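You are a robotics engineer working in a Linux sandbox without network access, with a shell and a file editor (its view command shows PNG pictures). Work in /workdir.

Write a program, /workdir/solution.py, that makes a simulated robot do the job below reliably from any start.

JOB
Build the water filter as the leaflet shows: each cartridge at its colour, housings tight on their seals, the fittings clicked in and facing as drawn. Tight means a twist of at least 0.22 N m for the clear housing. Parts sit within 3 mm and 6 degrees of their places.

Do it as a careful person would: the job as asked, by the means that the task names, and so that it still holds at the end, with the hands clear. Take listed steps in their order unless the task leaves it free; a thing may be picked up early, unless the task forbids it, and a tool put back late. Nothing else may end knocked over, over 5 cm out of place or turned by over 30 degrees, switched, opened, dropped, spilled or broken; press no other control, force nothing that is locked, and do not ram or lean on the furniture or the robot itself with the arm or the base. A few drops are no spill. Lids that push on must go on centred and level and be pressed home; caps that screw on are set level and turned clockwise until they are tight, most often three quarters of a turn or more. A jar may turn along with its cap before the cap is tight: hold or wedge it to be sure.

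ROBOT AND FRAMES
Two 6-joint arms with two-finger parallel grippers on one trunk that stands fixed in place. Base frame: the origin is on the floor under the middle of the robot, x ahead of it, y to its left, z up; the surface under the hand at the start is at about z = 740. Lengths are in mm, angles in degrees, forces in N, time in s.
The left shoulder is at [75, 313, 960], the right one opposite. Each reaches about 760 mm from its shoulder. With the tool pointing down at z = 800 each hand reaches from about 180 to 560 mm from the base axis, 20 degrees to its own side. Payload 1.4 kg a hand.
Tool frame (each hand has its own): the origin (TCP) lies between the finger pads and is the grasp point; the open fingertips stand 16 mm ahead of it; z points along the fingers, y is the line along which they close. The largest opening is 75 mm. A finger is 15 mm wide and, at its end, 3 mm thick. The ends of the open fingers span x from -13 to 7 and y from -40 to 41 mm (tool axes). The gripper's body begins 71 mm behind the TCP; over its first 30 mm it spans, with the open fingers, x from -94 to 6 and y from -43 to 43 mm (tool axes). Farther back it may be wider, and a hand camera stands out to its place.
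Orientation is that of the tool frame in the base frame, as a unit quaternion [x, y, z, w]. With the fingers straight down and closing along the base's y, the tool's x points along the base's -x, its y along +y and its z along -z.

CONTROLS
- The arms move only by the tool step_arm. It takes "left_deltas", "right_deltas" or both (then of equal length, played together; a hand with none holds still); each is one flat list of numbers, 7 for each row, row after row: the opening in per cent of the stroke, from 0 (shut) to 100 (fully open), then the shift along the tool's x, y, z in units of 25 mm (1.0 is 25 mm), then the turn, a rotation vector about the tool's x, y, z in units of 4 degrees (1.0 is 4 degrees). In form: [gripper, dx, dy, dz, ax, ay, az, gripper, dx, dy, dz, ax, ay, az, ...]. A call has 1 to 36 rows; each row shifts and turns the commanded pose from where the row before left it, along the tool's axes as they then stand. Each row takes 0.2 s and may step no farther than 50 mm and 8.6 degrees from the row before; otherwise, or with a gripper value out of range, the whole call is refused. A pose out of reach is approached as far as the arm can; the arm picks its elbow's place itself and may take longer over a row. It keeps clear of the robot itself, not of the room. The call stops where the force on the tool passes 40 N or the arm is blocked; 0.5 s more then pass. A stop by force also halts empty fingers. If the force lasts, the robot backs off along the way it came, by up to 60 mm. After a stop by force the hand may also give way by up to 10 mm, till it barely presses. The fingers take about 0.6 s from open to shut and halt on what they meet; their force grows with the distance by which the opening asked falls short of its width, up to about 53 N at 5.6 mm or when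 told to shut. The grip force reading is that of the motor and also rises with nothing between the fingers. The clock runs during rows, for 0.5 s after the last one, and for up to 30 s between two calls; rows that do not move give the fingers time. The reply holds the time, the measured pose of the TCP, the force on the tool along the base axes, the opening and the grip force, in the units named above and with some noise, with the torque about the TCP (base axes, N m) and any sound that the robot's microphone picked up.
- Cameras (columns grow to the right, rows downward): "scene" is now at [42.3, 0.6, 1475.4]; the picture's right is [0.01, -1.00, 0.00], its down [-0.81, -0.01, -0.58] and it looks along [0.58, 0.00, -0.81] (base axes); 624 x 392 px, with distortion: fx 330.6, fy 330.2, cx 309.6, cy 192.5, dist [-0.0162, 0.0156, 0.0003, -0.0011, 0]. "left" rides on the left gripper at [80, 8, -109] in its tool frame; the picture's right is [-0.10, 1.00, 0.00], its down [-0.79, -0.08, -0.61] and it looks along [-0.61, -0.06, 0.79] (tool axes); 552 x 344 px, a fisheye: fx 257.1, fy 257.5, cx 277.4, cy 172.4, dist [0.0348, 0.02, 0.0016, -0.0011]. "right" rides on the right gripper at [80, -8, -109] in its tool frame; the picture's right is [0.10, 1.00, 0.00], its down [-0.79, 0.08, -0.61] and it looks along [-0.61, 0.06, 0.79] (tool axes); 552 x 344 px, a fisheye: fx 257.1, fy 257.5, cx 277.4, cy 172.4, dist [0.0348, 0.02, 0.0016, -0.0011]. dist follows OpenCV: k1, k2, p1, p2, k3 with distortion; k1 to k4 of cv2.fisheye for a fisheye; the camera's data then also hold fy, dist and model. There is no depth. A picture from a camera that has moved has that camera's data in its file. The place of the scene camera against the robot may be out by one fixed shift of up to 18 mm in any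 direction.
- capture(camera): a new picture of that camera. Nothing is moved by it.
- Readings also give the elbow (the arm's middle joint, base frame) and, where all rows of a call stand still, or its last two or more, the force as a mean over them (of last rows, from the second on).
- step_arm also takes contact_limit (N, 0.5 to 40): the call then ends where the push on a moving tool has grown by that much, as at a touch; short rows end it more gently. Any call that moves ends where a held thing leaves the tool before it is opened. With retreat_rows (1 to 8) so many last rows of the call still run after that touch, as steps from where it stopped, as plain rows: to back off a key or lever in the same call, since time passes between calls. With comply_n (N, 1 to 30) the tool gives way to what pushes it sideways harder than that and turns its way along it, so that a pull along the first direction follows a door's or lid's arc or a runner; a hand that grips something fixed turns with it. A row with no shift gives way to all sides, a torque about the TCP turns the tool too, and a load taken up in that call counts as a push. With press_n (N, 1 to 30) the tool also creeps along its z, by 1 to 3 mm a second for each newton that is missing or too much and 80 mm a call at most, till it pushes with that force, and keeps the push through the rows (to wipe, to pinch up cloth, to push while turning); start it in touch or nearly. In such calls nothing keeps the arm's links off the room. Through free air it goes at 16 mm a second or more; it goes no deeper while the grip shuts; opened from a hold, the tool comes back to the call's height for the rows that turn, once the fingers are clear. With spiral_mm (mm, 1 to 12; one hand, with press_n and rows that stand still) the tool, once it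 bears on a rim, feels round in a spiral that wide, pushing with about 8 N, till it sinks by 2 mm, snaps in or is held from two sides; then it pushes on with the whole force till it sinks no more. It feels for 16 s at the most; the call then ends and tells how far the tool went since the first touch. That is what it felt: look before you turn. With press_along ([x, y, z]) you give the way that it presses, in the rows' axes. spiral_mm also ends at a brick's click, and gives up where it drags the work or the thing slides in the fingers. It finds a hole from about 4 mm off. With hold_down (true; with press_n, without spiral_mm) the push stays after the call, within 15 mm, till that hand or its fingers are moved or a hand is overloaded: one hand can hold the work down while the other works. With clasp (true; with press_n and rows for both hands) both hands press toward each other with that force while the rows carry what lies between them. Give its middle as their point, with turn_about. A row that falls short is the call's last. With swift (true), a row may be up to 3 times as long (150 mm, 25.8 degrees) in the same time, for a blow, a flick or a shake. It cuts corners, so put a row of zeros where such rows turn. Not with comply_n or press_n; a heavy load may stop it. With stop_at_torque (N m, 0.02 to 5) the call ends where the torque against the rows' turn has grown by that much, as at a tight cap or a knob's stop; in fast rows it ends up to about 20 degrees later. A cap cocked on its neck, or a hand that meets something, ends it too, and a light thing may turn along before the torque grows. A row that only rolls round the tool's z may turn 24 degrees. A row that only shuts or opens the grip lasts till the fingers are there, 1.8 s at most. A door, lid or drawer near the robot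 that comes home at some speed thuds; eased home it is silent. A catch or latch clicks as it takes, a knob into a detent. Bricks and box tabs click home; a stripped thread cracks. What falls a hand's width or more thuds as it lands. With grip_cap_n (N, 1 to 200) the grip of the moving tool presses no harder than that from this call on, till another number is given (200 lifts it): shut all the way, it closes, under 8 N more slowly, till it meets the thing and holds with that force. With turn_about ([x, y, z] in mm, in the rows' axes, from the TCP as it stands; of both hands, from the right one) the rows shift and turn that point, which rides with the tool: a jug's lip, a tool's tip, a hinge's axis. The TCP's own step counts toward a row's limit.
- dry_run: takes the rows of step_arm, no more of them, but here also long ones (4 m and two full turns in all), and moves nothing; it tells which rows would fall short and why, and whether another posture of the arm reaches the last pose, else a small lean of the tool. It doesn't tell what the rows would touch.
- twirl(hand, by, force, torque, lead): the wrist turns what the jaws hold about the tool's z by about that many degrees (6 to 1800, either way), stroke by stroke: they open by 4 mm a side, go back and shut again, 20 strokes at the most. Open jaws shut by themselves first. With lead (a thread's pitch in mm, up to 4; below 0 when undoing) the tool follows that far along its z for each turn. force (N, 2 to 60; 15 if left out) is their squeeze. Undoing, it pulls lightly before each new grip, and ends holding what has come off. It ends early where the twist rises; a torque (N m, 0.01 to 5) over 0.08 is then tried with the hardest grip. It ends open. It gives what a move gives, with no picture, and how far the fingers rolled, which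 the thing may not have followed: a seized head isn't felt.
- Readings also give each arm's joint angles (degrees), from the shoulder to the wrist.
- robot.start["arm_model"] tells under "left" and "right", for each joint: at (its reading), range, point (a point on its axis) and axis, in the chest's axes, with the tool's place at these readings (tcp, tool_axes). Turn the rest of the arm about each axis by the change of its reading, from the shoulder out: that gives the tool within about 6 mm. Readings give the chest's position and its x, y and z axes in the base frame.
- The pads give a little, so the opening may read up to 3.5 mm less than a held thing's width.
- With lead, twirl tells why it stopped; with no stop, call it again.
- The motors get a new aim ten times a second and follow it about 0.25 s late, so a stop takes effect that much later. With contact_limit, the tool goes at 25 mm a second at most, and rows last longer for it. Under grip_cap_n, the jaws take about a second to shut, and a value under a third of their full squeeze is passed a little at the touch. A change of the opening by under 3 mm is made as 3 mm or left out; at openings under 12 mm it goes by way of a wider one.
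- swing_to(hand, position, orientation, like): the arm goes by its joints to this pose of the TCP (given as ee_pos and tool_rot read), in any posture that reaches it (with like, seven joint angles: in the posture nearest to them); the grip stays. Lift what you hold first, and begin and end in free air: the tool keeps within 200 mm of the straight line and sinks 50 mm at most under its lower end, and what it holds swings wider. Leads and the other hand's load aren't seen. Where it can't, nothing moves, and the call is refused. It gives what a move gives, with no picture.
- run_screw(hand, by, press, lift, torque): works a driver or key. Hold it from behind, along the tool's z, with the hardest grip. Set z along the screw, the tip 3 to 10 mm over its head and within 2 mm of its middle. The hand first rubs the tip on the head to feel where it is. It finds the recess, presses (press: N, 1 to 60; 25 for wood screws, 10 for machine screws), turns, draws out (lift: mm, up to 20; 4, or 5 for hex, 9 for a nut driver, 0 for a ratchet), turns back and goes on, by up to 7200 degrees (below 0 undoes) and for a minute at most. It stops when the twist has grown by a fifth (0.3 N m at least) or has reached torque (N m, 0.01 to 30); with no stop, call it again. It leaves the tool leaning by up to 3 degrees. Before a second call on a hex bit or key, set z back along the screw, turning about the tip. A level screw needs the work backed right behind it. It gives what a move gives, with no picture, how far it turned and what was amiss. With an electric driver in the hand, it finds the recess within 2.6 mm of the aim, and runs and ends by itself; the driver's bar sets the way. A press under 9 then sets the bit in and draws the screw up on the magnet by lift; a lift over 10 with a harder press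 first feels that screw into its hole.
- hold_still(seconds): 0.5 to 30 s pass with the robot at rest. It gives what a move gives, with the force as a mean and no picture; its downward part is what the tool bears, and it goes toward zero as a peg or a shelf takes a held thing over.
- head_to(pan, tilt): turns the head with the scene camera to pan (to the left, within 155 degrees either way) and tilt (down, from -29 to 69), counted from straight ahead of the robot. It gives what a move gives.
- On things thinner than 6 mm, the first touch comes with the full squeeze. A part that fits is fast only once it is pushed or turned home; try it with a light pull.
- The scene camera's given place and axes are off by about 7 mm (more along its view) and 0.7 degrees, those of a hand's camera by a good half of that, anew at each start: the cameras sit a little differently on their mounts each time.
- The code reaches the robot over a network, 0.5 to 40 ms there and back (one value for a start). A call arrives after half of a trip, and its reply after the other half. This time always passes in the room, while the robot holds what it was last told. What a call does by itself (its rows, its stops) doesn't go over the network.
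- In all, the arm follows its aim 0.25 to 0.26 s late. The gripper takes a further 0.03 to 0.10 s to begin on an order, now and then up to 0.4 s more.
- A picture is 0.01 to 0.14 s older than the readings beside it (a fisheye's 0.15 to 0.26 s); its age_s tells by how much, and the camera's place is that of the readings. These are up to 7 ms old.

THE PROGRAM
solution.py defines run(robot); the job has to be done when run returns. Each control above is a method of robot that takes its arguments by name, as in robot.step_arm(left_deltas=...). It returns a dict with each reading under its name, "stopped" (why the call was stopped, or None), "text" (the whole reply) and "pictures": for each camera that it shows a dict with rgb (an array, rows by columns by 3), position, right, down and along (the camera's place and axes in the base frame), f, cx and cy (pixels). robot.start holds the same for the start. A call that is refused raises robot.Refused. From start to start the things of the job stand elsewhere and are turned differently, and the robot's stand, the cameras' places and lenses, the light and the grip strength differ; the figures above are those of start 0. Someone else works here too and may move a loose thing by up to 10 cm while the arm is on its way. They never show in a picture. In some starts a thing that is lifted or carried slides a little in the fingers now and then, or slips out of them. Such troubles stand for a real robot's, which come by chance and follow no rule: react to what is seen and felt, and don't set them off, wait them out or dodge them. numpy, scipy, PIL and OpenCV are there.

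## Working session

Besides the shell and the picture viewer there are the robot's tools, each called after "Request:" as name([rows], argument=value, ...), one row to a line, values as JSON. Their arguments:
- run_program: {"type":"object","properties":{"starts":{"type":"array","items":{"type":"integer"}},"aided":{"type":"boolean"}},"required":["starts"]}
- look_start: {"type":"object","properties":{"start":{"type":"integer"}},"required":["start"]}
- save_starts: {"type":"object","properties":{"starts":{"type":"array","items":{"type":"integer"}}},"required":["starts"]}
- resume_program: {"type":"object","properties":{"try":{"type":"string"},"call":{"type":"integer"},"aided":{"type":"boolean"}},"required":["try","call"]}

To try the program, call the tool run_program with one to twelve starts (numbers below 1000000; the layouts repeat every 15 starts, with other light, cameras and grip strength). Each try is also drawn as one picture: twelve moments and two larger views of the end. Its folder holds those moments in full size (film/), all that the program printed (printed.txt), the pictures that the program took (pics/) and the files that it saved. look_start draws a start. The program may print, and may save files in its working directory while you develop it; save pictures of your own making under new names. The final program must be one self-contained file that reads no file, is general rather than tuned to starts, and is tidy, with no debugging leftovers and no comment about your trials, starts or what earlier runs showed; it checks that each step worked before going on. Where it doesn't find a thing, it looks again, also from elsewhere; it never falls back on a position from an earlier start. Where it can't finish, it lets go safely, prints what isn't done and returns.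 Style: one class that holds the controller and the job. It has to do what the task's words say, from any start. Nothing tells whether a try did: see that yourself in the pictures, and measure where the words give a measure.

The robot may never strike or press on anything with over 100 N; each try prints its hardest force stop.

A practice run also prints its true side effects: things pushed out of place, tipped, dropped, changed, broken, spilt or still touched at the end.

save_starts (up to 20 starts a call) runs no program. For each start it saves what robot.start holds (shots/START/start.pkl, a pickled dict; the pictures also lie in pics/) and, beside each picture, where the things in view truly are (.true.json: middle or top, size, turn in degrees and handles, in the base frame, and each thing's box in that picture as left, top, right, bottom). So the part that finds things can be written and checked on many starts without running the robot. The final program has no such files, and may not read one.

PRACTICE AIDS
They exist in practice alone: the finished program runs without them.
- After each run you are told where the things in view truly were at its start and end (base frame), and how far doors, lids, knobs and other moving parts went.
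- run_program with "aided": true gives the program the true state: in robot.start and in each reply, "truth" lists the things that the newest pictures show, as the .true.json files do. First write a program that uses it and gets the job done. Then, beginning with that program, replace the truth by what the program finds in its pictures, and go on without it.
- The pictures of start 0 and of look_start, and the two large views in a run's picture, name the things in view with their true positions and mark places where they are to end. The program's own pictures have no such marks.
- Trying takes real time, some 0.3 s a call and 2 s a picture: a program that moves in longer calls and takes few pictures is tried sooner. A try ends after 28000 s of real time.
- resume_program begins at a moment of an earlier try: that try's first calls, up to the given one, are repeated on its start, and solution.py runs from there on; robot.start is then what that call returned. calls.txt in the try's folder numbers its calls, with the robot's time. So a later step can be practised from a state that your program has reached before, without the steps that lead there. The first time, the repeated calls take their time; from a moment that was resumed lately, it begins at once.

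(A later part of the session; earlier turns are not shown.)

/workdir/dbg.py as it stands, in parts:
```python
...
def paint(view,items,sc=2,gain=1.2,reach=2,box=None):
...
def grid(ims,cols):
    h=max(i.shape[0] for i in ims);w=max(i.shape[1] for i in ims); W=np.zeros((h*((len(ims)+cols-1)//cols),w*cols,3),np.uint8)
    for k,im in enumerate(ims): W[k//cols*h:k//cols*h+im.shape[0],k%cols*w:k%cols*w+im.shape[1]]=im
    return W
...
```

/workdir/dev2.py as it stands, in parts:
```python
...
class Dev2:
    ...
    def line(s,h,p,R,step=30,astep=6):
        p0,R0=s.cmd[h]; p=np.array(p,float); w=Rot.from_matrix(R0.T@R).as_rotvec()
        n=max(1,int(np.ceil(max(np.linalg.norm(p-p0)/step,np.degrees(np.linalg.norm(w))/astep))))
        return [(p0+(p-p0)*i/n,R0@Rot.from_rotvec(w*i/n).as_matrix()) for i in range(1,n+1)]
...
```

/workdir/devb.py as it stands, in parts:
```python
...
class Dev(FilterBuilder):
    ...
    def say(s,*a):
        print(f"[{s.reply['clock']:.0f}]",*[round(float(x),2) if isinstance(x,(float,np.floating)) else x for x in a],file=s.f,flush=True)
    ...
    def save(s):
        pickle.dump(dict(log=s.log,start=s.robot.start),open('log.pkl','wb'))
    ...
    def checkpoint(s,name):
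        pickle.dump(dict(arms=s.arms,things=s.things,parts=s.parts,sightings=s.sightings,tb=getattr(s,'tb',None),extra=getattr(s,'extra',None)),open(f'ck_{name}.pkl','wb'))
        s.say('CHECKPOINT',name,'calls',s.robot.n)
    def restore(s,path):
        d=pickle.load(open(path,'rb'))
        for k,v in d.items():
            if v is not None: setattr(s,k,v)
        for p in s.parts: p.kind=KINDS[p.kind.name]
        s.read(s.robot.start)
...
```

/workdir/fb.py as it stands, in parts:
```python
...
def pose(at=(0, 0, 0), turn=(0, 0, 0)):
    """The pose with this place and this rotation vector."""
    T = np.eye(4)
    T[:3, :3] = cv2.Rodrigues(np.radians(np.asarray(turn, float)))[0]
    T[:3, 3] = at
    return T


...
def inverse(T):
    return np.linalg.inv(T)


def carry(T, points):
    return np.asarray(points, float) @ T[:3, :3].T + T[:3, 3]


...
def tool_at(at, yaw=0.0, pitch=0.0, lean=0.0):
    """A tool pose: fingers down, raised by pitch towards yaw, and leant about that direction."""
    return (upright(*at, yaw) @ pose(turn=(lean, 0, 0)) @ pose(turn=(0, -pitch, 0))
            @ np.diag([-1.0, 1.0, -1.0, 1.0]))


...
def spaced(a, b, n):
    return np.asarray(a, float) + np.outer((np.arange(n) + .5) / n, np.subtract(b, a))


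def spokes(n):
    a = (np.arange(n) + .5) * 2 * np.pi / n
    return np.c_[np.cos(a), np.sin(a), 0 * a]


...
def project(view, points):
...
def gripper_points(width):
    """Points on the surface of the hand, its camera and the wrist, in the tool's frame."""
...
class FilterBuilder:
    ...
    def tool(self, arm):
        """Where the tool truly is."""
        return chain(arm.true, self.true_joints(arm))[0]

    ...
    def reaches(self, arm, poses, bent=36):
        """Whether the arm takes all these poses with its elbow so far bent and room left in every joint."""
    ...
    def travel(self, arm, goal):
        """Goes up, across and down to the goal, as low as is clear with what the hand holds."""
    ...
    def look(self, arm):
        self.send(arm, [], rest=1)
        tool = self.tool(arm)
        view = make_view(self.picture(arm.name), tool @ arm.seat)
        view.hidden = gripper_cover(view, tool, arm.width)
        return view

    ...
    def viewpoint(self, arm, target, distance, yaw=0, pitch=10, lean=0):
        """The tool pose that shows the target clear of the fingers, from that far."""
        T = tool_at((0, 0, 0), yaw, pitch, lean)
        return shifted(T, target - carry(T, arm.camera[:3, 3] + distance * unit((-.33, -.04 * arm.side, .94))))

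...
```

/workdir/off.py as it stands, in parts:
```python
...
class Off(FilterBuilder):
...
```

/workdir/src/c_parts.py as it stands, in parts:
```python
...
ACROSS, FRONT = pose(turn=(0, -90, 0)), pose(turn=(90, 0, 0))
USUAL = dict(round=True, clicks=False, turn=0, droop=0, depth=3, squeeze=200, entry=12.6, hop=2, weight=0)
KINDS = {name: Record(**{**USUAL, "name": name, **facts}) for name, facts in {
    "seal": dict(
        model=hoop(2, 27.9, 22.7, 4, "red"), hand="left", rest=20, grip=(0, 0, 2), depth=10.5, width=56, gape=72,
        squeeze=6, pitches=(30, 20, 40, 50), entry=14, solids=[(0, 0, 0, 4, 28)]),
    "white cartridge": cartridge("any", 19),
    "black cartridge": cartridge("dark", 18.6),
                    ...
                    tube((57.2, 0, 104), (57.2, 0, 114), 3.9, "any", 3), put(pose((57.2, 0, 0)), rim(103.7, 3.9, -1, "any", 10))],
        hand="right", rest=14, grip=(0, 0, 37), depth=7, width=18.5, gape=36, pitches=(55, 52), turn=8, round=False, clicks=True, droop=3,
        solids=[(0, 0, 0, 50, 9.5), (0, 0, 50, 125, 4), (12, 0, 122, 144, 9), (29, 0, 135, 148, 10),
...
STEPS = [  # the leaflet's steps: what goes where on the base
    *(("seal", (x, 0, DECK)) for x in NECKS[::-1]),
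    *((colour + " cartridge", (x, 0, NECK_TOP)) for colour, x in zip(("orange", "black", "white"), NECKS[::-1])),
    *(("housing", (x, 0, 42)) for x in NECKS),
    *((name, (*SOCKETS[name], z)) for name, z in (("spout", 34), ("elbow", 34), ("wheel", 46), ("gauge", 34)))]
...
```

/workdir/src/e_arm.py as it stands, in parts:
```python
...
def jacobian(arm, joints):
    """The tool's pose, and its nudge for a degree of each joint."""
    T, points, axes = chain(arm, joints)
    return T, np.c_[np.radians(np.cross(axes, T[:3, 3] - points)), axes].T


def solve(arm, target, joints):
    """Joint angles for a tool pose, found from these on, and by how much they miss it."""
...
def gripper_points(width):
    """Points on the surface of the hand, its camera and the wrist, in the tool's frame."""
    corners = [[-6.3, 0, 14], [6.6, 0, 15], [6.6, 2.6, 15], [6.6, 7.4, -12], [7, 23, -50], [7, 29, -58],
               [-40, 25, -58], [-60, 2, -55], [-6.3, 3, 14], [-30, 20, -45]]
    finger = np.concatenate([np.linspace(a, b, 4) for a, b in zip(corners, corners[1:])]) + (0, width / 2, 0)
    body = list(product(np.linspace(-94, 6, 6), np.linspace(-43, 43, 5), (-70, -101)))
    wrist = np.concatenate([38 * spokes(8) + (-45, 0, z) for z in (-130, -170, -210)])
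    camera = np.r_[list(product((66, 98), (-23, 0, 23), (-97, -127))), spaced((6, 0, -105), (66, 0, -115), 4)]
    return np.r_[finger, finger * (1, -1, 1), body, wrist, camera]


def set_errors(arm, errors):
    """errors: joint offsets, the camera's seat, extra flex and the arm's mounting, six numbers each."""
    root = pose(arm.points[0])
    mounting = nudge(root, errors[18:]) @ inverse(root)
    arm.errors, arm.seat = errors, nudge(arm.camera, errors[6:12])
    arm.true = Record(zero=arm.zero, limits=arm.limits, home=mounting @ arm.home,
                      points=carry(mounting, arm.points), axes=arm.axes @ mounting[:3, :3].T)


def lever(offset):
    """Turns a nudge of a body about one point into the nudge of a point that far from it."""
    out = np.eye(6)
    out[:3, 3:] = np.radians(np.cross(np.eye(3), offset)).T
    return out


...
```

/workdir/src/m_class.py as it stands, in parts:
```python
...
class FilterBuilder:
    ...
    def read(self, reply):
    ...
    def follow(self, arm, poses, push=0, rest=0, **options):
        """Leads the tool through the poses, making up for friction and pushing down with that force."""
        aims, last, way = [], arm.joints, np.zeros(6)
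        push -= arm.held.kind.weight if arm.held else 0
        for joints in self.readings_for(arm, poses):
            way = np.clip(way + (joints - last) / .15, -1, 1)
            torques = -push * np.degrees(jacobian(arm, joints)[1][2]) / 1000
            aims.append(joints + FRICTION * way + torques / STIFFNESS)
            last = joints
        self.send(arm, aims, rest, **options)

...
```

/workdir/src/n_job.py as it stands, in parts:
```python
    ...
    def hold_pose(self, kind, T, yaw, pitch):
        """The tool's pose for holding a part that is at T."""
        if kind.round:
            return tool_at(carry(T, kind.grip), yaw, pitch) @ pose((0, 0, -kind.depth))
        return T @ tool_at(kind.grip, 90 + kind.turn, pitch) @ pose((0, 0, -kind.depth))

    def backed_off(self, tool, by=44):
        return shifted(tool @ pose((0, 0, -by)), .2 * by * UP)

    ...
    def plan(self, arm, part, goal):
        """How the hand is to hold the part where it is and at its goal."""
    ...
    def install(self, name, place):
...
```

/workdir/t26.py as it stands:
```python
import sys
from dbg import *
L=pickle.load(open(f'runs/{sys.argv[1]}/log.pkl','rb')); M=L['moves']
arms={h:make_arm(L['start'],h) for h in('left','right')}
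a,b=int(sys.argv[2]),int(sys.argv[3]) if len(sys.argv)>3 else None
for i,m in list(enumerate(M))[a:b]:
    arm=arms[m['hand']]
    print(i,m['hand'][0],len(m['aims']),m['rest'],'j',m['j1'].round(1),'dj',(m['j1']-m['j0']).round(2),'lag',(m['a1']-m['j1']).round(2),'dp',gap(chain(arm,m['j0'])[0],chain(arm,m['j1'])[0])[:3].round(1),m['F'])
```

```bash
cd /workdir && python3 t26.py 033_start7 3 | cut -c1-210 | sed 's/  */ /g'; python3 - <<'E'
from dbg import *
import glob
L=pickle.load(open('runs/033_start7/log.pkl','rb'))
fs=sorted(glob.glob('runs/033_start7/v*.png'))
ims=[cv2.resize(cv2.imread(f),None,fx=.7,fy=.7,interpolation=cv2.INTER_AREA) for f in (fs[1],fs[2],fs[4])]
f=sorted(glob.glob('runs/033_start7/film/*'))
im=cv2.imread(f[-1]); ims.append(cv2.resize(im[60:260,280:600],None,fx=2.4,fy=2.4))
cv2.imwrite('tmp/m.png',grid(ims,2))
for e in L['log']: print([(t['name'],t['centre'],t['yaw'],t['tilt']) for t in e['truth'] if 'spout' in t['name'] or 'housing board' in t['name']])
E
```

```text
3 r 7 0 j [ 0. -2.9 167.7 -42.3 84.1 0.4] dj [ 0.82 28.55 21.86 -49.92 0.79 0.4 ] lag [-0.29 1.86 0.27 -1.55 -0.15 0.17] dp [ -2.9 2.4 -137.3] [0.4, -0.4, 1.6]
4 r 0 1 j [ -0. -2.9 167.7 -42.2 84. 0.4] dj [-0.02 -0.01 -0.02 0.09 -0.09 -0. ] lag [-0.27 1.87 0.29 -1.64 -0.06 0.17] dp [-0.1 0.1 -0.1] [0.7, -0.8, 0.0]
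5 r 4 0 j [ 1.2 13.3 161.2 -51.9 84.2 -2.3] dj [ 1.19 16.17 -6.51 -9.71 0.2 -2.7 ] lag [ 0.29 0.99 -0.62 -0.34 0.07 -0.53] dp [ 35.2 4.4 -24.1] [-3.4, -0.4, 2.0]
6 r 3 0 j [ 1.3 17.1 159.8 -55.4 84.6 -2.4] dj [ 0.15 3.79 -1.36 -3.49 0.37 -0.09] lag [ 0.38 1.12 -0.98 0.86 -0.14 -0.46] dp [ 9.7 0. -4.7] [-2.4, -0.5, 2.6]
7 r 1 1 j [ 1.5 17. 159.1 -54.2 84.4 -2.9] dj [ 0.17 -0.08 -0.74 1.2 -0.18 -0.5 ] lag [ 0.39 0.64 -0.93 1.73 -0.4 -0.18] dp [2. 1.2 0. ] [-1.7, 0.4, 0.9]
8 r 1 1 j [ 1.6 17. 159. -53.4 84.4 -2.7] dj [ 0.05 -0. -0.08 0.8 0.02 0.19] lag [ 0.15 0.32 -0.38 2.06 -0.68 0.26] dp [-1.8 0.3 -2.1] [-1.6, -0.6, 0.7]
9 r 1 1 j [ 1.6 17. 159. -52.5 84.4 -2.7] dj [ 0.01 -0.02 0.01 0.9 -0. 0. ] lag [ 0.07 0.18 -0.2 1.68 -0.87 0.5 ] dp [-2.6 -0. -2.7] [-0.9, -0.8, 0.3]
10 r 1 1 j [ 1.5 16.9 159. -52.7 84.2 -2.4] dj [-0.05 -0.04 -0.03 -0.19 -0.22 0.31] lag [ 0.08 0.13 -0.07 -0.53 -0.83 0.43] dp [0.8 0.6 1. ] [-0.9, -0.1, 0.4]
11 r 0 2 j [ 1.5 16.9 159. -53. 83.9 -2.4] dj [-0.06 -0. 0.02 -0.29 -0.27 -0.01] lag [ 0.14 0.14 -0.09 -0.24 -0.56 0.44] dp [0.7 0.4 0.9] [0.3, -0.8, 0.3]
12 r 1 0 j [ 1.4 16.9 159. -52.9 84. -2.4] dj [-0.06 -0.01 -0.03 0.09 0.08 0. ] lag [ 0.06 0.01 0.03 -0.09 -0.08 -0. ] dp [ 0. -0.6 -0.1] [-0.1, -0.2, 0.3]
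13 r 8 0 j [ 1.3 5.9 158. -38.6 84. -2.5] dj [ -0.1 -11.02 -0.96 14.3 -0. -0.1 ] lag [-0.06 -0.77 -0.96 -1.31 -0.21 -0.01] dp [-8.4 -0.9 24.3] [0.2, 0.3, -2.2]
14 r 0 1 j [ 1.2 5.8 157.9 -38.6 84. -2.5] dj [-0.07 -0.1 -0.09 0.01 -0.01 0. ] lag [ 0.01 -0.67 -0.88 -1.31 -0.19 -0.01] dp [ 0.8 -0.4 1. ] [-0.7, -0.2, -0.7]
15 r 2 0 j [ 1.2 -6. 154.3 -21.5 84. -2.5] dj [ -0.13 -11.9 -3.6 16.79 -0.13 -0.09] lag [-0.08 -0.23 -0.57 -1.2 -0.12 -0.06] dp [-4.8 -0.5 37.8] [0.3, 0.5, -3.5]
16 r 9 0 j [ 17.7 26.9 116.9 -20.4 92.3 3.4] dj [ 16.44 32.88 -37.46 1.07 8.32 5.89] lag [ 0.18 0.72 -1.32 0.38 0.49 0.2 ] dp [149.3 127.9 -2.1] [-2.2, -0.3, -0.2]
17 r 1 0 j [ 17.6 29.8 117.8 -24.5 92.4 3.4] dj [-0.09 2.93 0.95 -4.07 0.1 0. ] lag [ 0.12 0.84 -0.18 -0.68 0.55 -0.08] dp [ 1.3 -0.7 -18.6] [1.1, 0.4, -0.4]
18 r 0 1 j [ 17.6 29.8 117.8 -24.5 92.4 3.4] dj [-0.01 0. 0.01 0.01 0. -0. ] lag [ 0.12 0.84 -0.19 -0.68 0.55 -0.08] dp [-0.1 -0.1 -0.1] [0.9, 0.8, 0.4]
19 r 2 0 j [ 17.5 30.8 118.4 -26. 92.4 3.4] dj [-0.09 0.95 0.56 -1.52 -0. 0. ] lag [-0.08 0.83 0.12 -0.98 0.31 0.28] dp [-0.6 -1. -6.9] [-0.8, 0.6, 1.5]
20 r 1 1 j [ 17.6 30.8 118.4 -27.1 92.5 3.5] dj [ 0.11 -0.01 -0.01 -1.1 0.1 0.1 ] lag [-0.16 0.42 0.07 -0.94 0.25 0.27] dp [2.9 1.8 3.6] [-0.3, -0.2, 0.8]
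21 r 1 1 j [ 17.6 30.8 118.4 -26.5 92.7 3.5] dj [-0.01 0. 0.03 0.61 0.2 -0. ] lag [-0.07 0.21 0.01 -0.21 0.32 0.14] dp [-1.6 -1.3 -2.1] [1.2, -0.5, -0.4]
22 r 1 1 j [ 17.7 30.8 118.3 -26.4 92.7 3.5] dj [ 0.06 0.01 -0.09 0.1 0.01 -0. ] lag [-0.09 0.1 0.1 -0.96 0.15 0.07] dp [0.1 0.6 0.2] [-0.8, 0.2, 0.1]
23 r 1 1 j [ 17.5 30.8 118.3 -26.8 92.7 3.5] dj [-0.12 0.03 -0.02 -0.41 -0.03 0.01] lag [ 0.07 0.01 0.07 -1. 0.46 0.03] dp [ 1.4 -0.5 1.1] [-0.5, 0.1, 0.3]
24 r 1 1 j [ 17.6 30.8 118.3 -26.9 92.6 3.4] dj [ 0.06 -0.04 0.05 -0.12 -0.09 -0.1 ] lag [-0.03 0.05 -0.02 -1.01 -0.33 0.12] dp [-0.1 0.7 0.5] [0.3, -0.4, -0.4]
25 r 10 1 j [ 17.5 33. 118.8 -29.5 92.6 3.5] dj [-0.1 2.26 0.45 -2.57 0. 0.1 ] lag [-0.05 1.02 0.28 -0.5 -0.35 0.22] dp [ 0. -0.9 -14.1] [-0.4, -0.5, 1.5]
26 r 3 1 j [ 17.5 33.3 119.2 -30.4 92.6 3.5] dj [-0.04 0.25 0.41 -0.9 0.01 -0. ] lag [ 0.06 2.35 0.86 2.61 -0.02 -0.01] dp [-0.4 -0.5 -1.8] [-2.5, -1.5, 4.9]
27 r 1 2 j [ 17.5 33.4 119. -29.8 92.6 3.5] dj [ 0.02 0.12 -0.21 0.6 -0.01 0. ] lag [-0.02 2.72 2.2 7.65 -0.1 -0.06] dp [-0.7 -0. -1.7] [1.2, 0.2, 5.6]
28 r 1 2 j [ 17.4 33.1 119.4 -30.9 92.6 3.4] dj [-0.09 -0.32 0.39 -1.11 -0. -0.1 ] lag [0.11 0.05 0.02 0.01 0.1 0.1 ] dp [ 1.7 -0.4 3.9] [-2.3, 0.1, 0.6]
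[('swan-neck spout', [413.0, -306.0, 827.0], -92.0, 3), ('housing board', [472.0, -339.0, 754.0], -92.0, 0)]
[('swan-neck spout', [413.0, -306.0, 827.0], -92.0, 3), ('housing board', [472.0, -339.0, 754.0], -92.0, 0)]
[('swan-neck spout', [421.0, -301.0, 852.0], -76.0, 5), ('housing board', [461.0, -336.0, 754.0], -90.0, 0)]
[('swan-neck spout', [568.0, -175.0, 868.0], -70.0, 3), ('housing board', [461.0, -336.0, 754.0], -90.0, 0)]
```

View /workdir/tmp/m.png

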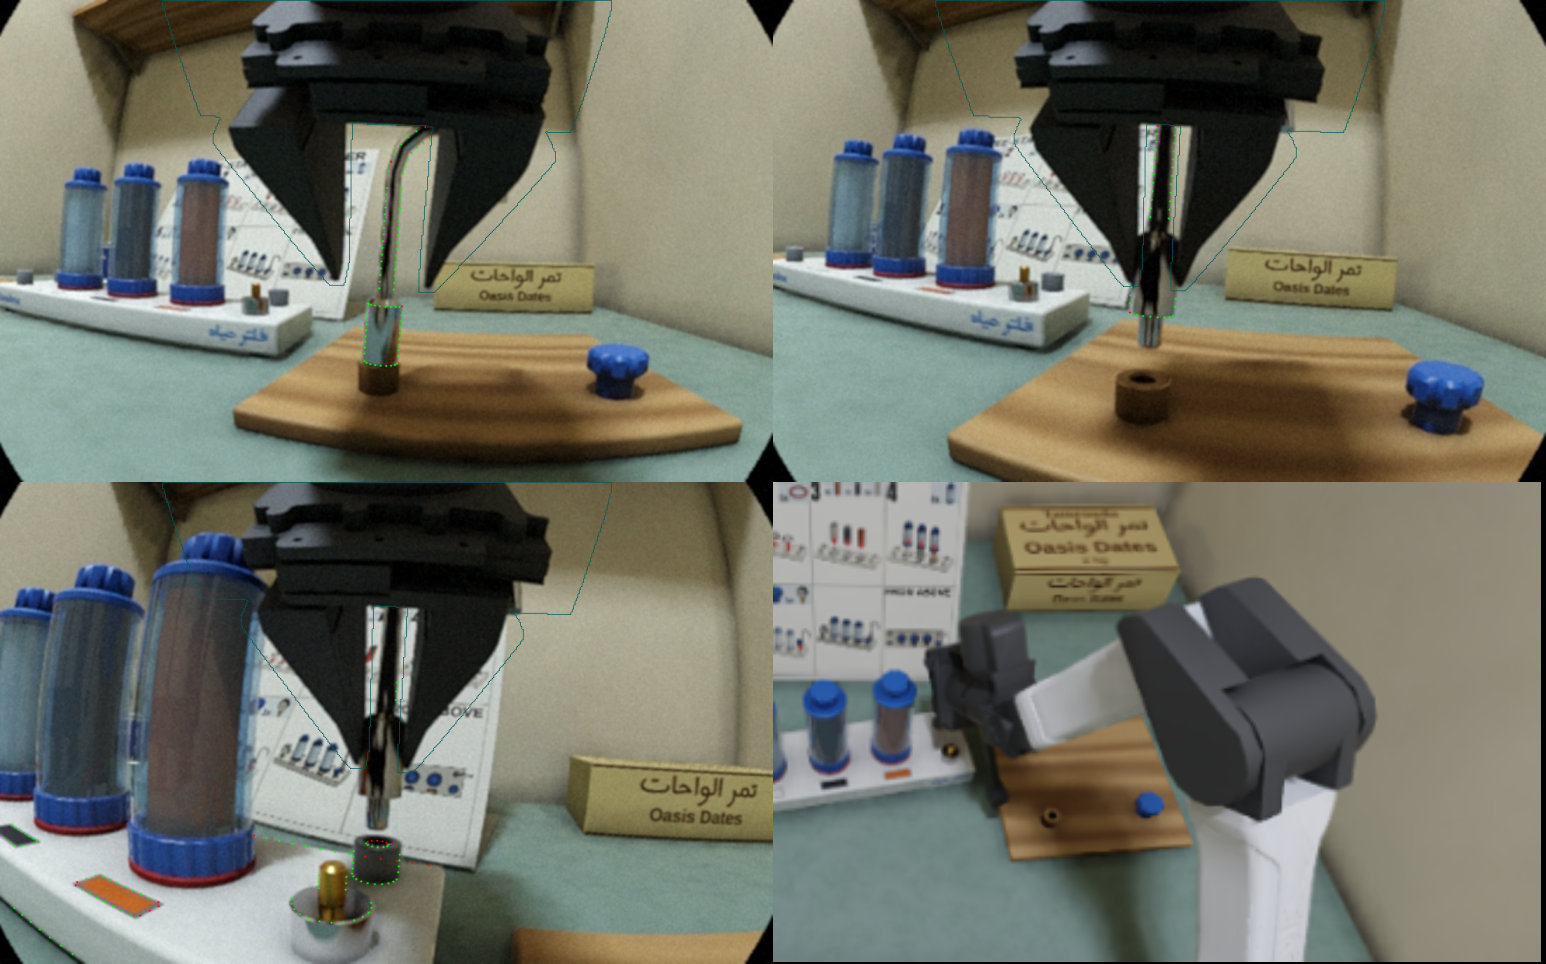

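```bash
cd /workdir && cat > solution.py <<'E'
import sys; sys.path.insert(0,'/workdir')
from devb import *
def run(robot):
    d=Dev(robot); d.restore('/workdir/runs/031_start7/ck_8.pkl'); d.robot.n=658
    try:
        R,Lh=d.arms['right'],d.arms['left']
        R.opening=36
        d.travel(R,tool_at((420,-170,1000),0,55))
        Lh.opening=75
        for k,(yaw,pitch) in enumerate(((-90,60),(-75,30))):
            T=d.viewpoint(Lh,carry(d.tool(R),(-30,0,-70)),290,yaw,pitch)
            d.say(T[:3,3],d.reaches(Lh,[T]))
            d.travel(Lh,T)
            v=d.look(Lh); im=paint(v,[],3,1.6)[::-1,::-1].copy()
            for q in project(v,carry(d.tool(R),gripper_points(36))): cv2.circle(im,tuple(((q+.5)*3).round().astype(int).tolist()),2,(0,255,0),-1)
            cv2.imwrite(f'side{k}.png',im[::-1,::-1])
            pickle.dump((v,d.tool(R)),open(f'side{k}.pkl','wb'))
    except Exception: d.say(traceback.format_exc())
    finally: d.save()
E
```

```text
(no output)
```

Request:
resume_program(try="031_start7", call=658, aided=true)

```text
start 7: the program ran to its end; ended at 970 s after 9 calls; force stops 0; side effects: none; picture: runs/034_start7/film.png
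truly, at the start (base frame, mm): filter base middle [513.0, 5.0, 770.0], turned -84.0 degrees; red seal middle [355.0, 423.0, 762.0], turned -87.0 degrees; sediment cartridge middle [543.0, 349.0, 802.0], turned -87.0 degrees; red seal middle [360.0, 340.0, 762.0], turned -87.0 degrees; carbon cartridge middle [548.0, 265.0, 802.0], turned -87.0 degrees; red seal middle [364.0, 256.0, 762.0], turned -87.0 degrees; mineral cartridge middle [539.0, 433.0, 802.0], turned -87.0 degrees; clear housing middle [535.0, -257.0, 819.0], turned -92.0 degrees; clear housing middle [532.0, -341.0, 819.0], turned -92.0 degrees; clear housing middle [529.0, -425.0, 819.0], turned -92.0 degrees; inlet elbow middle [448.0, 403.0, 776.0], turned -87.0 degrees; pressure gauge middle [454.0, 294.0, 787.0], turned -87.0 degrees; swan-neck spout middle [413.0, -306.0, 827.0], turned -92.0 degrees; tap wheel middle [409.0, -407.0, 764.0], turned -92.0 degrees; housing board middle [472.0, -339.0, 754.0], turned -92.0 degrees; cartridge board middle [451.0, 344.0, 754.0], turned -87.0 degrees
truly, at the end (base frame, mm): filter base middle [513.0, 5.0, 770.0], turned -85.0 degrees; red seal middle [505.0, 89.0, 774.0], turned -135.0 degrees; sediment cartridge middle [505.0, 89.0, 836.0], turned -120.0 degrees; red seal middle [513.0, 4.0, 774.0], turned -129.0 degrees; carbon cartridge middle [513.0, 4.0, 836.0], turned -115.0 degrees; red seal middle [521.0, -80.0, 774.0], turned -118.0 degrees; mineral cartridge middle [521.0, -80.0, 836.0], turned -142.0 degrees; clear housing middle [505.0, 89.0, 843.0], turned -47.0 degrees; clear housing middle [513.0, 5.0, 843.0], turned -66.0 degrees; clear housing middle [521.0, -80.0, 843.0], turned -59.0 degrees; inlet elbow middle [448.0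, 403.0, 776.0], turned -87.0 degrees; pressure gauge middle [454.0, 294.0, 787.0], turned -87.0 degrees; swan-neck spout middle [413.0, -306.0, 827.0], turned -92.0 degrees; tap wheel middle [409.0, -407.0, 764.0], turned -92.0 degrees; housing board middle [472.0, -339.0, 754.0], turned -92.0 degrees; filter leaflet middle [776.0, 7.0, 873.0], turned -96.0 degrees
```

```bash
cd /workdir && R=$(ls -d runs/* | tail -1); cat $R/out.txt; python3 - <<E
import cv2,numpy as np
a=[cv2.imread('$R/side%d.png'%k) for k in (0,1)]
cv2.imwrite('tmp/m.png',np.hstack([x[250:1000,380:1280] for x in a if x is not None]))
E
```

```text
[962] [ 383.72  -22.86 1133.84] True
[970] [ 358.4   -79.39 1199.37] False
[970] Traceback (most recent call last):
  File "solution.py", line 13, in run
    d.travel(Lh,T)
    ~~~~~~~~^^^^^^
  File "/workdir/fb.py", line 772, in travel
    raise Trouble(f"the {arm.name} arm has no clear way to {goal[:3, 3].round()}")
fb.Trouble: the left arm has no clear way to [ 358.  -79. 1199.]
[ WARN:0@0.033] global loadsave.cpp:275 findDecoder imread_('runs/034_start7/side1.png'): can't open/read file: check file path/integrity
```

View /workdir/tmp/m.png

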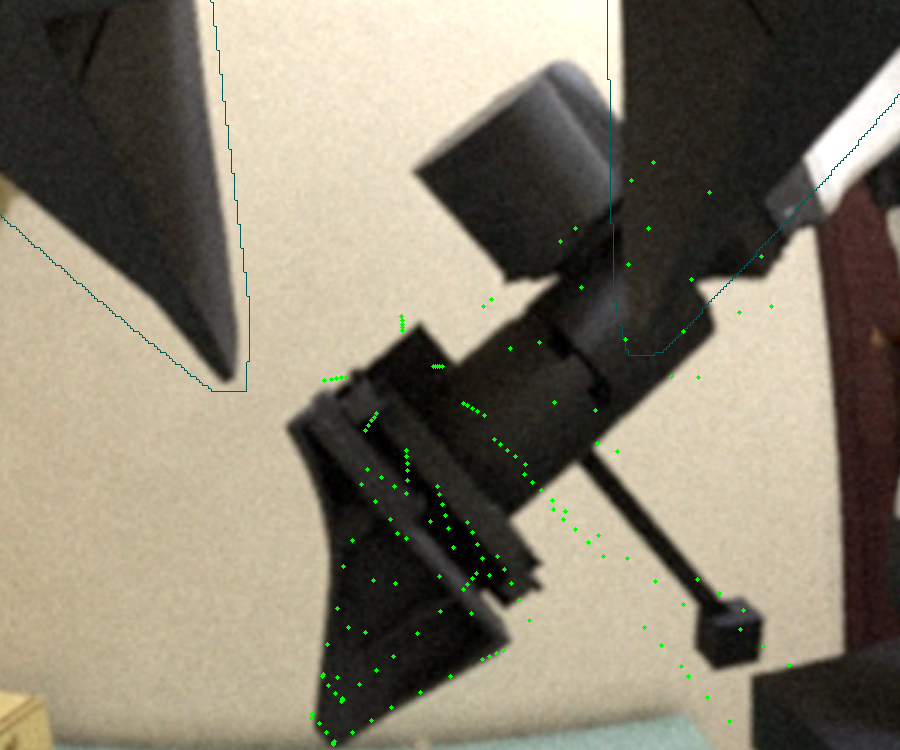

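```bash
cd /workdir && cat > t31.py <<'E'
from dbg import *
v,T=pickle.load(open('runs/034_start7/side0.pkl','rb'))
print(carry(inverse(T),v.camera[:3,3]))
ims=[]
for y in (0,22):
    xs=np.arange(-170,120,.4); zs=np.arange(-260,30,.4)
    X,Z=np.meshgrid(xs,zs); P=np.stack([X,0*X+y,Z],-1)
    px=project(v,carry(T,P)).astype(np.float32)
    im=cv2.remap(np.clip((v.lens['rgb'][...,::-1]/255.)**.55*300,0,255).astype(np.uint8),px,None,cv2.INTER_CUBIC)
    for x in range(-160,120,20):
        c=int((x+170)/.4); cv2.line(im,(c,0),(c,im.shape[0]),(0,160,0) if x else (0,0,255),1); cv2.putText(im,str(x),(c+2,12),0,.4,(0,0,255))
    for z in range(-240,30,20):
        c=int((z+260)/.4); cv2.line(im,(0,c),(im.shape[1],c),(0,160,0) if z else (0,0,255),1); cv2.putText(im,str(z),(2,c-2),0,.4,(0,0,255))
    ims.append(im)
cv2.imwrite('tmp/m.png',np.hstack(ims))
E
python3 t31.py
```

```text
[-80.78 282.   -92.07]
```

View /workdir/tmp/m.png

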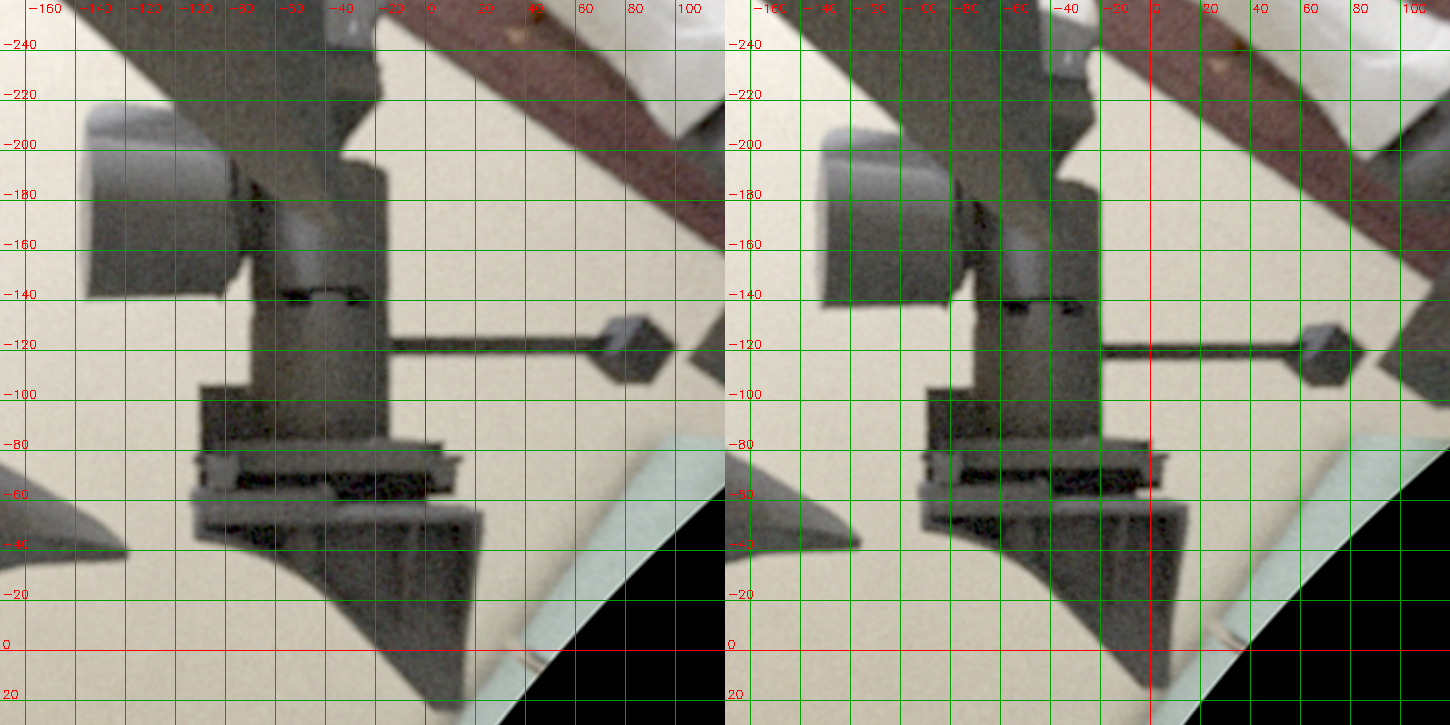

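```bash
cd /workdir && python3 - <<'E'
p='src/c_parts.py'; s=open(p).read()
s=s.replace('''grip=(0, 0, 37), depth=7, width=18.5, gape=36, pitches=(55, 52), turn=8,''','''grip=(28.6, 0, 110), width=65, gape=75, pitches=(20, 25, 30, 35),''')
s=s.replace("turn=0, droop=0","droop=0")
open(p,'w').write(s)
p='src/n_job.py'; s=open(p).read()
s=s.replace("90 + kind.turn","90")
s=s.replace("def backed_off(self, tool, by=44)","def backed_off(self, tool, by=50)")
open(p,'w').write(s)
p='src/e_arm.py'; s=open(p).read()
a=s.index("    corners = [[-6.3, 0, 14], [6.6, 0, 15]"); b=s.index("def set_errors")
s=s[:a]+'''    corners = [[-6.3, 0, 14], [6.6, 0, 15], [6.6, 2.6, 15], [6.6, 7.4, -12], [7, 23, -50], [7, 29, -58], [-45, 27, -58],
               [-92, 25, -58], [-92, 2, -48], [-60, 2, -40], [-42, 1.5, -27], [-6.3, 3, 14], [-30, 20, -45]]
    finger = np.concatenate([np.linspace(a, b, 4) for a, b in zip(corners, corners[1:])]) + (0, width / 2, 0)
    body = list(product(np.linspace(-94, 6, 6), np.linspace(-43, 43, 5), (-66, -90)))
    wrist = np.concatenate([32 * spokes(8) + (x, 0, z) for x, z in ((-43, -115), (-43, -150), (-43, -195), (-105, -145))])
    camera = np.r_[list(product((65, 100), (-21, 0, 21), (-105, -134))), spaced((-10, 0, -121), (65, 0, -121), 5)]
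    return np.r_[finger, finger * (1, -1, 1), body, wrist, camera]


'''+s[b:]
open(p,'w').write(s)
p='src/m_class.py'; s=open(p).read()
s=s.replace('''            torques = -push * np.degrees(jacobian(arm, joints)[1][2]) / 1000
''','''            tool, J = jacobian(arm, joints)
            torques = -push * np.degrees(lever(tool[:3, :3] @ point) @ J)[2] / 1000
''').replace('''        push -= arm.held.kind.weight if arm.held else 0
''','''        push -= arm.held.kind.weight if arm.held else 0
        point = arm.held.in_hand[:3, 3] if arm.held else np.zeros(3)
''')
open(p,'w').write(s)
E
./build.sh; cat > t28.py <<'E'
from off import *
for n in range(15):
    o=Off(n); out=[]
    for k,(name,at) in enumerate(STEPS):
        kind=KINDS[name]; arm=o.arms[kind.hand]
        ps=[p for p in o.parts if p.kind is kind and p.state=='loose']
        if not ps: out.append('-'); continue
        p=min(ps,key=lambda p:abs(p.pose[1,3])); goal=o.things['base']@pose(at)
        try:
            w=o.plan(arm,p,goal); j=solve(arm.true,o.hold_pose(kind,goal,w.put,w.pitch),np.array([0,35,80,20,90,0.0]))[0]
            out.append(f'{name[:2]} p{w.pitch} c{w.cost:.0f} j{j[2]:.0f}')
        except Trouble as e: out.append(f'{name[:2]} XXX')
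        p.pose=goal; p.state='set'
    print(n,*out,sep='|')
E
python3 t28.py
cat > solution.py <<'E'
import sys; sys.path.insert(0,'/workdir')
from devb import *
def run(robot):
    d=Dev(robot); d.restore('/workdir/runs/031_start7/ck_8.pkl'); d.robot.n=658
    try:
        for i,(name,at) in enumerate(STEPS):
            if i<9: continue
            d.install(name,pose(at)); d.checkpoint(f'{i}')
    except Exception: d.say(traceback.format_exc())
    finally: d.save()
E
```

```text
0|se p30 c0 j65|se p30 c0 j90|se p30 c0 j107|or p40 c1 j75|bl p40 c0 j97|wh p40 c0 j112|ho p60 c6 j87|ho p50 c3 j88|ho p45 c0 j91|sp p35 c3 j74|el p30 c20 j105|wh p40 c16 j108|ga p40 c12 j128
1|se p30 c0 j63|se p30 c0 j85|se p30 c0 j100|or p40 c0 j73|bl p40 c0 j93|wh p40 c0 j106|ho p55 c3 j85|ho p45 c0 j88|ho p45 c0 j101|sp p25 c1 j74|el p30 c20 j97|wh p40 c15 j120|ga p40 c12 j123
2|se p30 c0 j69|se p30 c0 j82|se p30 c0 j88|or p40 c0 j79|bl p40 c0 j90|wh p40 c0 j95|ho p60 c6 j84|ho p45 c0 j86|ho p45 c0 j105|sp p20 c0 j82|el p30 c20 j74|wh p40 c15 j125|ga p40 c12 j109
3|se p30 c0 j69|se p30 c0 j89|se p30 c0 j102|or p40 c0 j79|bl p40 c0 j96|wh p40 c0 j107|ho p50 c4 j87|ho p45 c0 j98|ho p45 c0 j112|sp p20 c0 j85|el p30 c20 j97|wh p40 c14 j132|ga p40 c12 j124
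4|se p40 c3 j72|se p30 c0 j71|se p30 c0 j84|or p45 c2 j72|bl p40 c0 j81|wh p40 c0 j92|ho p60 c5 j83|ho p45 c3 j81|ho p45 c0 j97|sp p25 c1 j72|el p30 c20 j76|wh p40 c14 j118|ga p40 c12 j109
5|se p40 c2 j68|se p30 c0 j72|se p30 c0 j90|or p45 c1 j68|bl p40 c0 j82|wh p40 c0 j97|ho p55 c5 j83|ho p45 c3 j84|ho p45 c0 j97|sp p25 c1 j66|el p30 c20 j86|wh p40 c14 j115|ga p40 c12 j114
6|se p40 c2 j73|se p30 c0 j78|se p30 c0 j94|or p40 c0 j64|bl p40 c0 j86|wh p40 c0 j101|ho p55 c5 j86|ho p45 c0 j88|ho p45 c0 j100|sp p25 c1 j71|el p30 c20 j91|wh p40 c13 j119|ga p40 c12 j118
7|se p40 c2 j71|se p30 c0 j78|se p30 c0 j96|or p45 c1 j72|bl p40 c0 j87|wh p40 c0 j103|ho p55 c4 j87|ho p45 c0 j88|ho p45 c0 j99|sp p25 c1 j66|el p30 c20 j95|wh p40 c17 j116|ga p40 c12 j120
8|se p30 c0 j76|se p30 c0 j93|se p30 c0 j105|or p40 c0 j84|bl p40 c0 j100|wh p40 c0 j111|ho p55 c5 j88|ho p45 c0 j94|ho p45 c0 j109|sp p20 c0 j81|el p30 c20 j99|wh p40 c17 j129|ga p40 c12 j126
9|se p30 c0 j62|se p30 c0 j86|se p30 c0 j102|or p40 c0 j73|bl p40 c0 j93|wh p40 c0 j108|ho p55 c5 j91|ho p45 c0 j93|ho p45 c0 j105|sp p20 c0 j69|el p30 c20 j99|wh p40 c12 j123|ga p40 c12 j124
10|se p30 c0 j73|se p30 c0 j91|se p30 c0 j101|or p40 c0 j82|bl p40 c0 j97|wh p40 c0 j107|ho p55 c5 j86|ho p45 c0 j91|ho p45 c0 j107|sp p20 c0 j80|el p30 c20 j95|wh p40 c17 j127|ga p40 c12 j123
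11|se p40 c2 j72|se p30 c0 j79|se p30 c0 j97|or p40 c1 j63|bl p40 c0 j87|wh p40 c0 j103|ho p55 c4 j90|ho p45 c0 j91|ho p45 c0 j102|sp p25 c1 j71|el p30 c20 j95|wh p40 c16 j119|ga p40 c12 j120
12|se p40 c2 j76|se p30 c0 j82|se p30 c0 j98|or p40 c0 j68|bl p40 c0 j90|wh p40 c0 j104|ho p55 c4 j89|ho p45 c0 j91|ho p45 c0 j103|sp p20 c0 j65|el p30 c20 j96|wh p40 c13 j121|ga p40 c12 j121
13|se p30 c0 j74|se p30 c0 j94|se p30 c0 j107|or p40 c0 j83|bl p40 c0 j101|wh p40 c0 j113|ho p60 c6 j88|ho p45 c3 j84|ho p45 c0 j98|sp p25 c1 j71|el p30 c20 j104|wh p40 c17 j117|ga p40 c12 j129
14|se p40 c2 j79|se p30 c0 j81|se p30 c0 j94|or p40 c0 j70|bl p40 c0 j89|wh p40 c0 j101|ho p60 c5 j85|ho p45 c3 j81|ho p45 c0 j97|sp p25 c1 j70|el p30 c20 j89|wh p40 c16 j116|ga p40 c12 j118
```

Request:
resume_program(try="031_start7", call=658, aided=true)

```text
start 7: the program ran to its end; ended at 1181 s after 194 calls; force stops 0; side effects: wf wheel is still touched; picture: runs/035_start7/film.png
truly, at the start (base frame, mm): filter base middle [513.0, 5.0, 770.0], turned -84.0 degrees; red seal middle [355.0, 423.0, 762.0], turned -87.0 degrees; sediment cartridge middle [543.0, 349.0, 802.0], turned -87.0 degrees; red seal middle [360.0, 340.0, 762.0], turned -87.0 degrees; carbon cartridge middle [548.0, 265.0, 802.0], turned -87.0 degrees; red seal middle [364.0, 256.0, 762.0], turned -87.0 degrees; mineral cartridge middle [539.0, 433.0, 802.0], turned -87.0 degrees; clear housing middle [535.0, -257.0, 819.0], turned -92.0 degrees; clear housing middle [532.0, -341.0, 819.0], turned -92.0 degrees; clear housing middle [529.0, -425.0, 819.0], turned -92.0 degrees; inlet elbow middle [448.0, 403.0, 776.0], turned -87.0 degrees; pressure gauge middle [454.0, 294.0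, 787.0], turned -87.0 degrees; swan-neck spout middle [413.0, -306.0, 827.0], turned -92.0 degrees; tap wheel middle [409.0, -407.0, 764.0], turned -92.0 degrees; housing board middle [472.0, -339.0, 754.0], turned -92.0 degrees; cartridge board middle [451.0, 344.0, 754.0], turned -87.0 degrees
truly, at the end (base frame, mm): filter base middle [514.0, 4.0, 770.0], turned -84.0 degrees; red seal middle [506.0, 89.0, 774.0], turned -134.0 degrees; sediment cartridge middle [505.0, 89.0, 836.0], turned -120.0 degrees; red seal middle [514.0, 4.0, 774.0], turned -128.0 degrees; carbon cartridge middle [514.0, 4.0, 836.0], turned -115.0 degrees; red seal middle [522.0, -80.0, 774.0], turned -117.0 degrees; mineral cartridge middle [521.0, -80.0, 836.0], turned -141.0 degrees; clear housing middle [505.0, 89.0, 843.0], turned -47.0 degrees; clear housing middle [514.0, 4.0, 843.0], turned -66.0 degrees; clear housing middle [522.0, -80.0, 843.0], turned -59.0 degrees; inlet elbow middle [527.0, 175.0, 796.0], turned -85.0 degrees; pressure gauge middle [454.0, 293.0, 787.0], turned -87.0 degrees; swan-neck spout middle [560.0, -178.0, 848.0], turned -88.0 degrees; tap wheel middle [516.0, -149.0, 801.0], turned -57.0 degrees; housing board middle [472.0, -339.0, 754.0], turned -92.0 degrees; cartridge board middle [452.0, 343.0, 754.0], turned -87.0 degrees
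```

```bash
cd /workdir && cat $(ls -d runs/* | tail -1)/out.txt | grep -v regrip | cut -c1-220
```

```text
[962] locate spout 0.5 [-3.74 -1.13 -0.15 -0.77  0.08 -1.42]
[962] plan spout namespace(cost=1.0, pitch=25, pick=np.float64(2.712978278940727), put=np.float64(15.902076864310214))
[966] locate spout 0.56 [-0.45 -0.19 -0.96 -0.29  0.14  5.06]
[972] gripped 0.25 [ 0.7  -0.35 -1.4  -0.18 -0.25 -0.04] 63.9 54.4
[976] in hand 0.51 98 [ 0.49  0.56  0.55  0.64  0.63 -0.11] 63.9
[981] in hand 0.51 100 [-0.3   0.16 -0.77 -0.02  0.49 -0.12] 63.9
[981] base 0.78 58 [-0.34 -0.53 -0.13  0.02 -0.01 -0.13]
[992] over (0, 0) 1.05 2.79 [([184.3, 30.0, 125.0], 1, -2)]
[994] down 0 -11.63 [ 0.  -0.7 -0.2] [([186.2, 28.9, 112.0], 1, -3)]
[995] seated -2.57 [1.6 0.9 4.5] [([186.3, 29.9, 109.0], 0, -3)]
[996] push 8 [-0.21 -0.26 -1.61 -0.18  0.39 -0.03] [-1.12 -0.3   5.97] [([186.3, 29.9, 109.0], 0, -3)] 
[997] push 12 [-1.11 -0.5  -2.44 -0.21  0.51 -0.04] [ 2.1   0.31 11.72] [([186.3, 29.9, 109.0], 0, -3)] 
[998] push 16 [-1.93 -1.02 -3.7  -0.33  0.78  0.02] [ 1.7   0.35 12.5 ] [([186.3, 29.9, 109.0], 0, -3)] 
[1000] push 20 [-2.46 -1.45 -5.47 -0.39  0.99 -0.01] [ 1.97  0.49 17.94] [([186.3, 29.9, 109.0], 0, -3)] 
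[1001] push 24 [-4.04 -1.12 -8.87 -0.58  1.39  0.07] [ 2.12  0.36 20.49] [([186.3, 29.9, 108.0], 0, -3)] snap
[1006] DONE spout [([186.3, 29.9, 108.0], 0, -3)] snap
[1006] CHECKPOINT 9 calls 705
[1016] locate elbow 0.75 [-2.07  0.27 -0.23  0.01 -0.14 -0.74]
[1016] plan elbow namespace(cost=np.float64(15.244596530380871), pitch=30, pick=np.float64(12.633220548803235), put=np.float64(-16.763676616152882))
[1021] locate elbow 0.66 [-0.35 -0.31  2.8  -0.05 -0.08  1.91]
[1030] gripped 0.56 [ 0.25 -1.07 -0.52 -0.7  -0.42 -0.38] 33.9 54.1
[1033] in hand 0.43 39 [ 1.79 -0.19 -1.01 -0.39 -0.46  0.24] 33.9
[1039] in hand 0.42 41 [ 0.82 -0.2  -0.34 -0.16 -0.24  0.09] 33.9
[1039] base 0.7 85 [ 0.21 -1.29 -0.03 -0.    0.03 -0.23]
[1043] over (0, 0) 0.2 5.04 [([-168.1, 28.8, 74.0], 1, -1)]
[1046] down 0 -10.0 [ 0.6 -0.2  0.8] [([-168.1, 28.8, 59.0], 1, -1)]
[1048] seated 0.22 [-0.2 -0.9  6.9] [([-168.1, 28.8, 57.0], 1, -1)]
[1049] push 8 [-0.44  1.13 -0.39  0.09  0.13  0.02] [ 0.81 -0.23  7.87] [([-168.1, 28.8, 57.0], 1, -1)] 
[1050] push 12 [-1.07 -0.05 -1.25  0.2   0.31 -0.03] [-0.44  0.38 10.34] [([-168.1, 28.8, 57.0], 1, -1)] 
[1051] push 16 [-3.76 -0.65 -3.8  -0.03  0.46 -0.23] [ 1.63  0.27 14.28] [([-168.1, 28.8, 56.0], 0, -1)] snap
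[1055] DONE elbow [([-168.1, 28.8, 56.0], 0, -1)] snap
[1055] CHECKPOINT 10 calls 750
[1065] locate wheel 0.72 [-0.83  0.91 -0.54 -0.02  0.04  0.  ]
[1065] plan wheel namespace(cost=np.float64(11.393285981324727), pitch=40, pick=np.float64(-18.33541878743463), put=np.float64(17.308720769656567))
[1071] locate wheel 0.68 [-0.75 -0.37  2.12 -0.05 -0.11 -0.  ]
[1078] gripped 0.68 [-0.19  0.41 -0.52  0.39 -0.17  0.17] 32.4 54.2
[1081] in hand 0.34 37 [ 0.18  0.49 -0.14  0.24 -0.09 -0.  ] 32.4
[1087] in hand 0.34 36 [ 0.2  -0.76  0.18 -0.35 -0.09  0.  ] 32.4
[1087] base 0.67 179 [-0.69 -0.07  0.91  0.08  0.04 -0.19]
[1088] over (0, 0) 0.46 3.99 [([160.5, -24.1, 75.0], 0, 27)]
[1091] down 0 -1.83 [-3.7 -1.   7.8] [([160.5, -24.1, 70.0], 0, 27)]
[1093] down 1 -2.2 [-3.5 -1.5  9.1] [([160.5, -24.1, 70.0], 0, 27)]
[1095] down 2 -2.73 [-4.8 -1.5 11.7] [([160.5, -24.1, 70.0], 0, 27)]
[1106] over (1, 0) 0.97 2.48 [([158.6, -22.9, 73.0], 1, 27)]
[1109] down 0 -0.54 [-0.8 -1.5  3.4] [([156.2, -15.7, 71.0], 2, 27)]
[1111] down 1 -1.05 [-1.4  0.9  6.9] [([156.3, -14.7, 71.0], 2, 27)]
[1114] down 2 -1.46 [-1.2  0.9  6.6] [([156.3, -14.7, 71.0], 2, 27)]
[1125] over (-1, 0) 0.39 2.83 [([159.4, -25.0, 74.0], 0, 27)]
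[1128] down 0 -3.24 [-5.8 -2.   7.3] [([160.3, -26.1, 68.0], 0, 27)]
[1129] down 1 -3.48 [-4.3 -1.8  8.1] [([160.3, -26.1, 68.0], 0, 27)]
[1131] down 2 -3.48 [-5.5 -2.4  8.9] [([160.3, -26.1, 68.0], 0, 27)]
[1136] over (0, 1) 0.35 4.68 [([157.5, -23.8, 75.0], 1, 27)]
[1138] down 0 -0.72 [-0.5  0.5  4.9] [([156.1, -17.7, 71.0], 1, 27)]
[1141] down 1 -1.22 [-1.3 -1.2  7.6] [([156.1, -17.7, 71.0], 1, 27)]
[1143] down 2 -1.68 [-2.7 -0.4  9.6] [([156.1, -17.7, 71.0], 1, 27)]
[1152] over (0, -1) 0.1 2.82 [([160.6, -23.1, 74.0], 1, 27)]
[1154] down 0 -0.82 [-0.4  0.1  4.4] [([159.1, -16.9, 71.0], 1, 27)]
[1157] down 1 -1.2 [-1.6 -0.4  7.1] [([159.1, -16.9, 71.0], 1, 27)]
[1159] down 2 -1.59 [-1.5 -0.2  7. ] [([159.1, -16.9, 71.0], 1, 27)]
[1170] over (2, 0) 2.96 6.1 [([155.1, -17.6, 77.0], 1, 28)]
[1173] down 0 -3.94 [ 1.2 -0.4  1.2] [([155.4, -13.6, 67.0], 2, 27)]
[1175] down 1 -5.97 [2.2 0.  0.9] [([155.4, -13.6, 65.0], 2, 27)]
[1177] seated -2.22 [-1.4 -0.4  6.6] [([154.4, -13.5, 59.0], 2, 28)]
[1178] push 8 [-0.57 -0.49 -0.57  0.01  0.16 -0.01] [0.63 0.28 7.44] [([154.4, -13.5, 59.0], 2, 28)] 
[1179] push 12 [-2.31 -0.77 -2.26 -0.19  0.62  0.1 ] [1.93 1.49 8.34] [([154.4, -13.5, 59.0], 2, 28)] 
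[1182] Traceback (most recent call last):
  File "solution.py", line 8, in run
    d.install(name,pose(at)); d.checkpoint(f'{i}')
    ~~~~~~~~~^^^^^^^^^^^^^^^
  File "/workdir/fb.py", line 1158, in install
    self.click_home(arm)
    ~~~~~~~~~~~~~~~^^^^^
  File "/workdir/fb.py", line 1066, in click_home
    self.follow(arm, [tool], push=force, rest=2)
    ~~~~~~~~~~~^^^^^^^^^^^^^^^^^^^^^^^^^^^^^^^^^
  File "/workdir/fb.py", line 683, in follow
    self.send(arm, aims, rest, **options)
    ~~~~~~~~~^^^^^^^^^^^^^^^^^^^^^^^^^^^^
  File "/workdir/devb.py", line 52, in _send
    try: FilterBuilder.send(s,arm,aims,rest,**o)
         ~~~~~~~~~~~~~~~~~~^^^^^^^^^^^^^^^^^^^^^
  File "/workdir/fb.py", line 663, in send
    raise Stopped(why)
fb.Stopped: stopped in row 3 (right hand): the arm was blocked; the commanded pose is now the measured one
```

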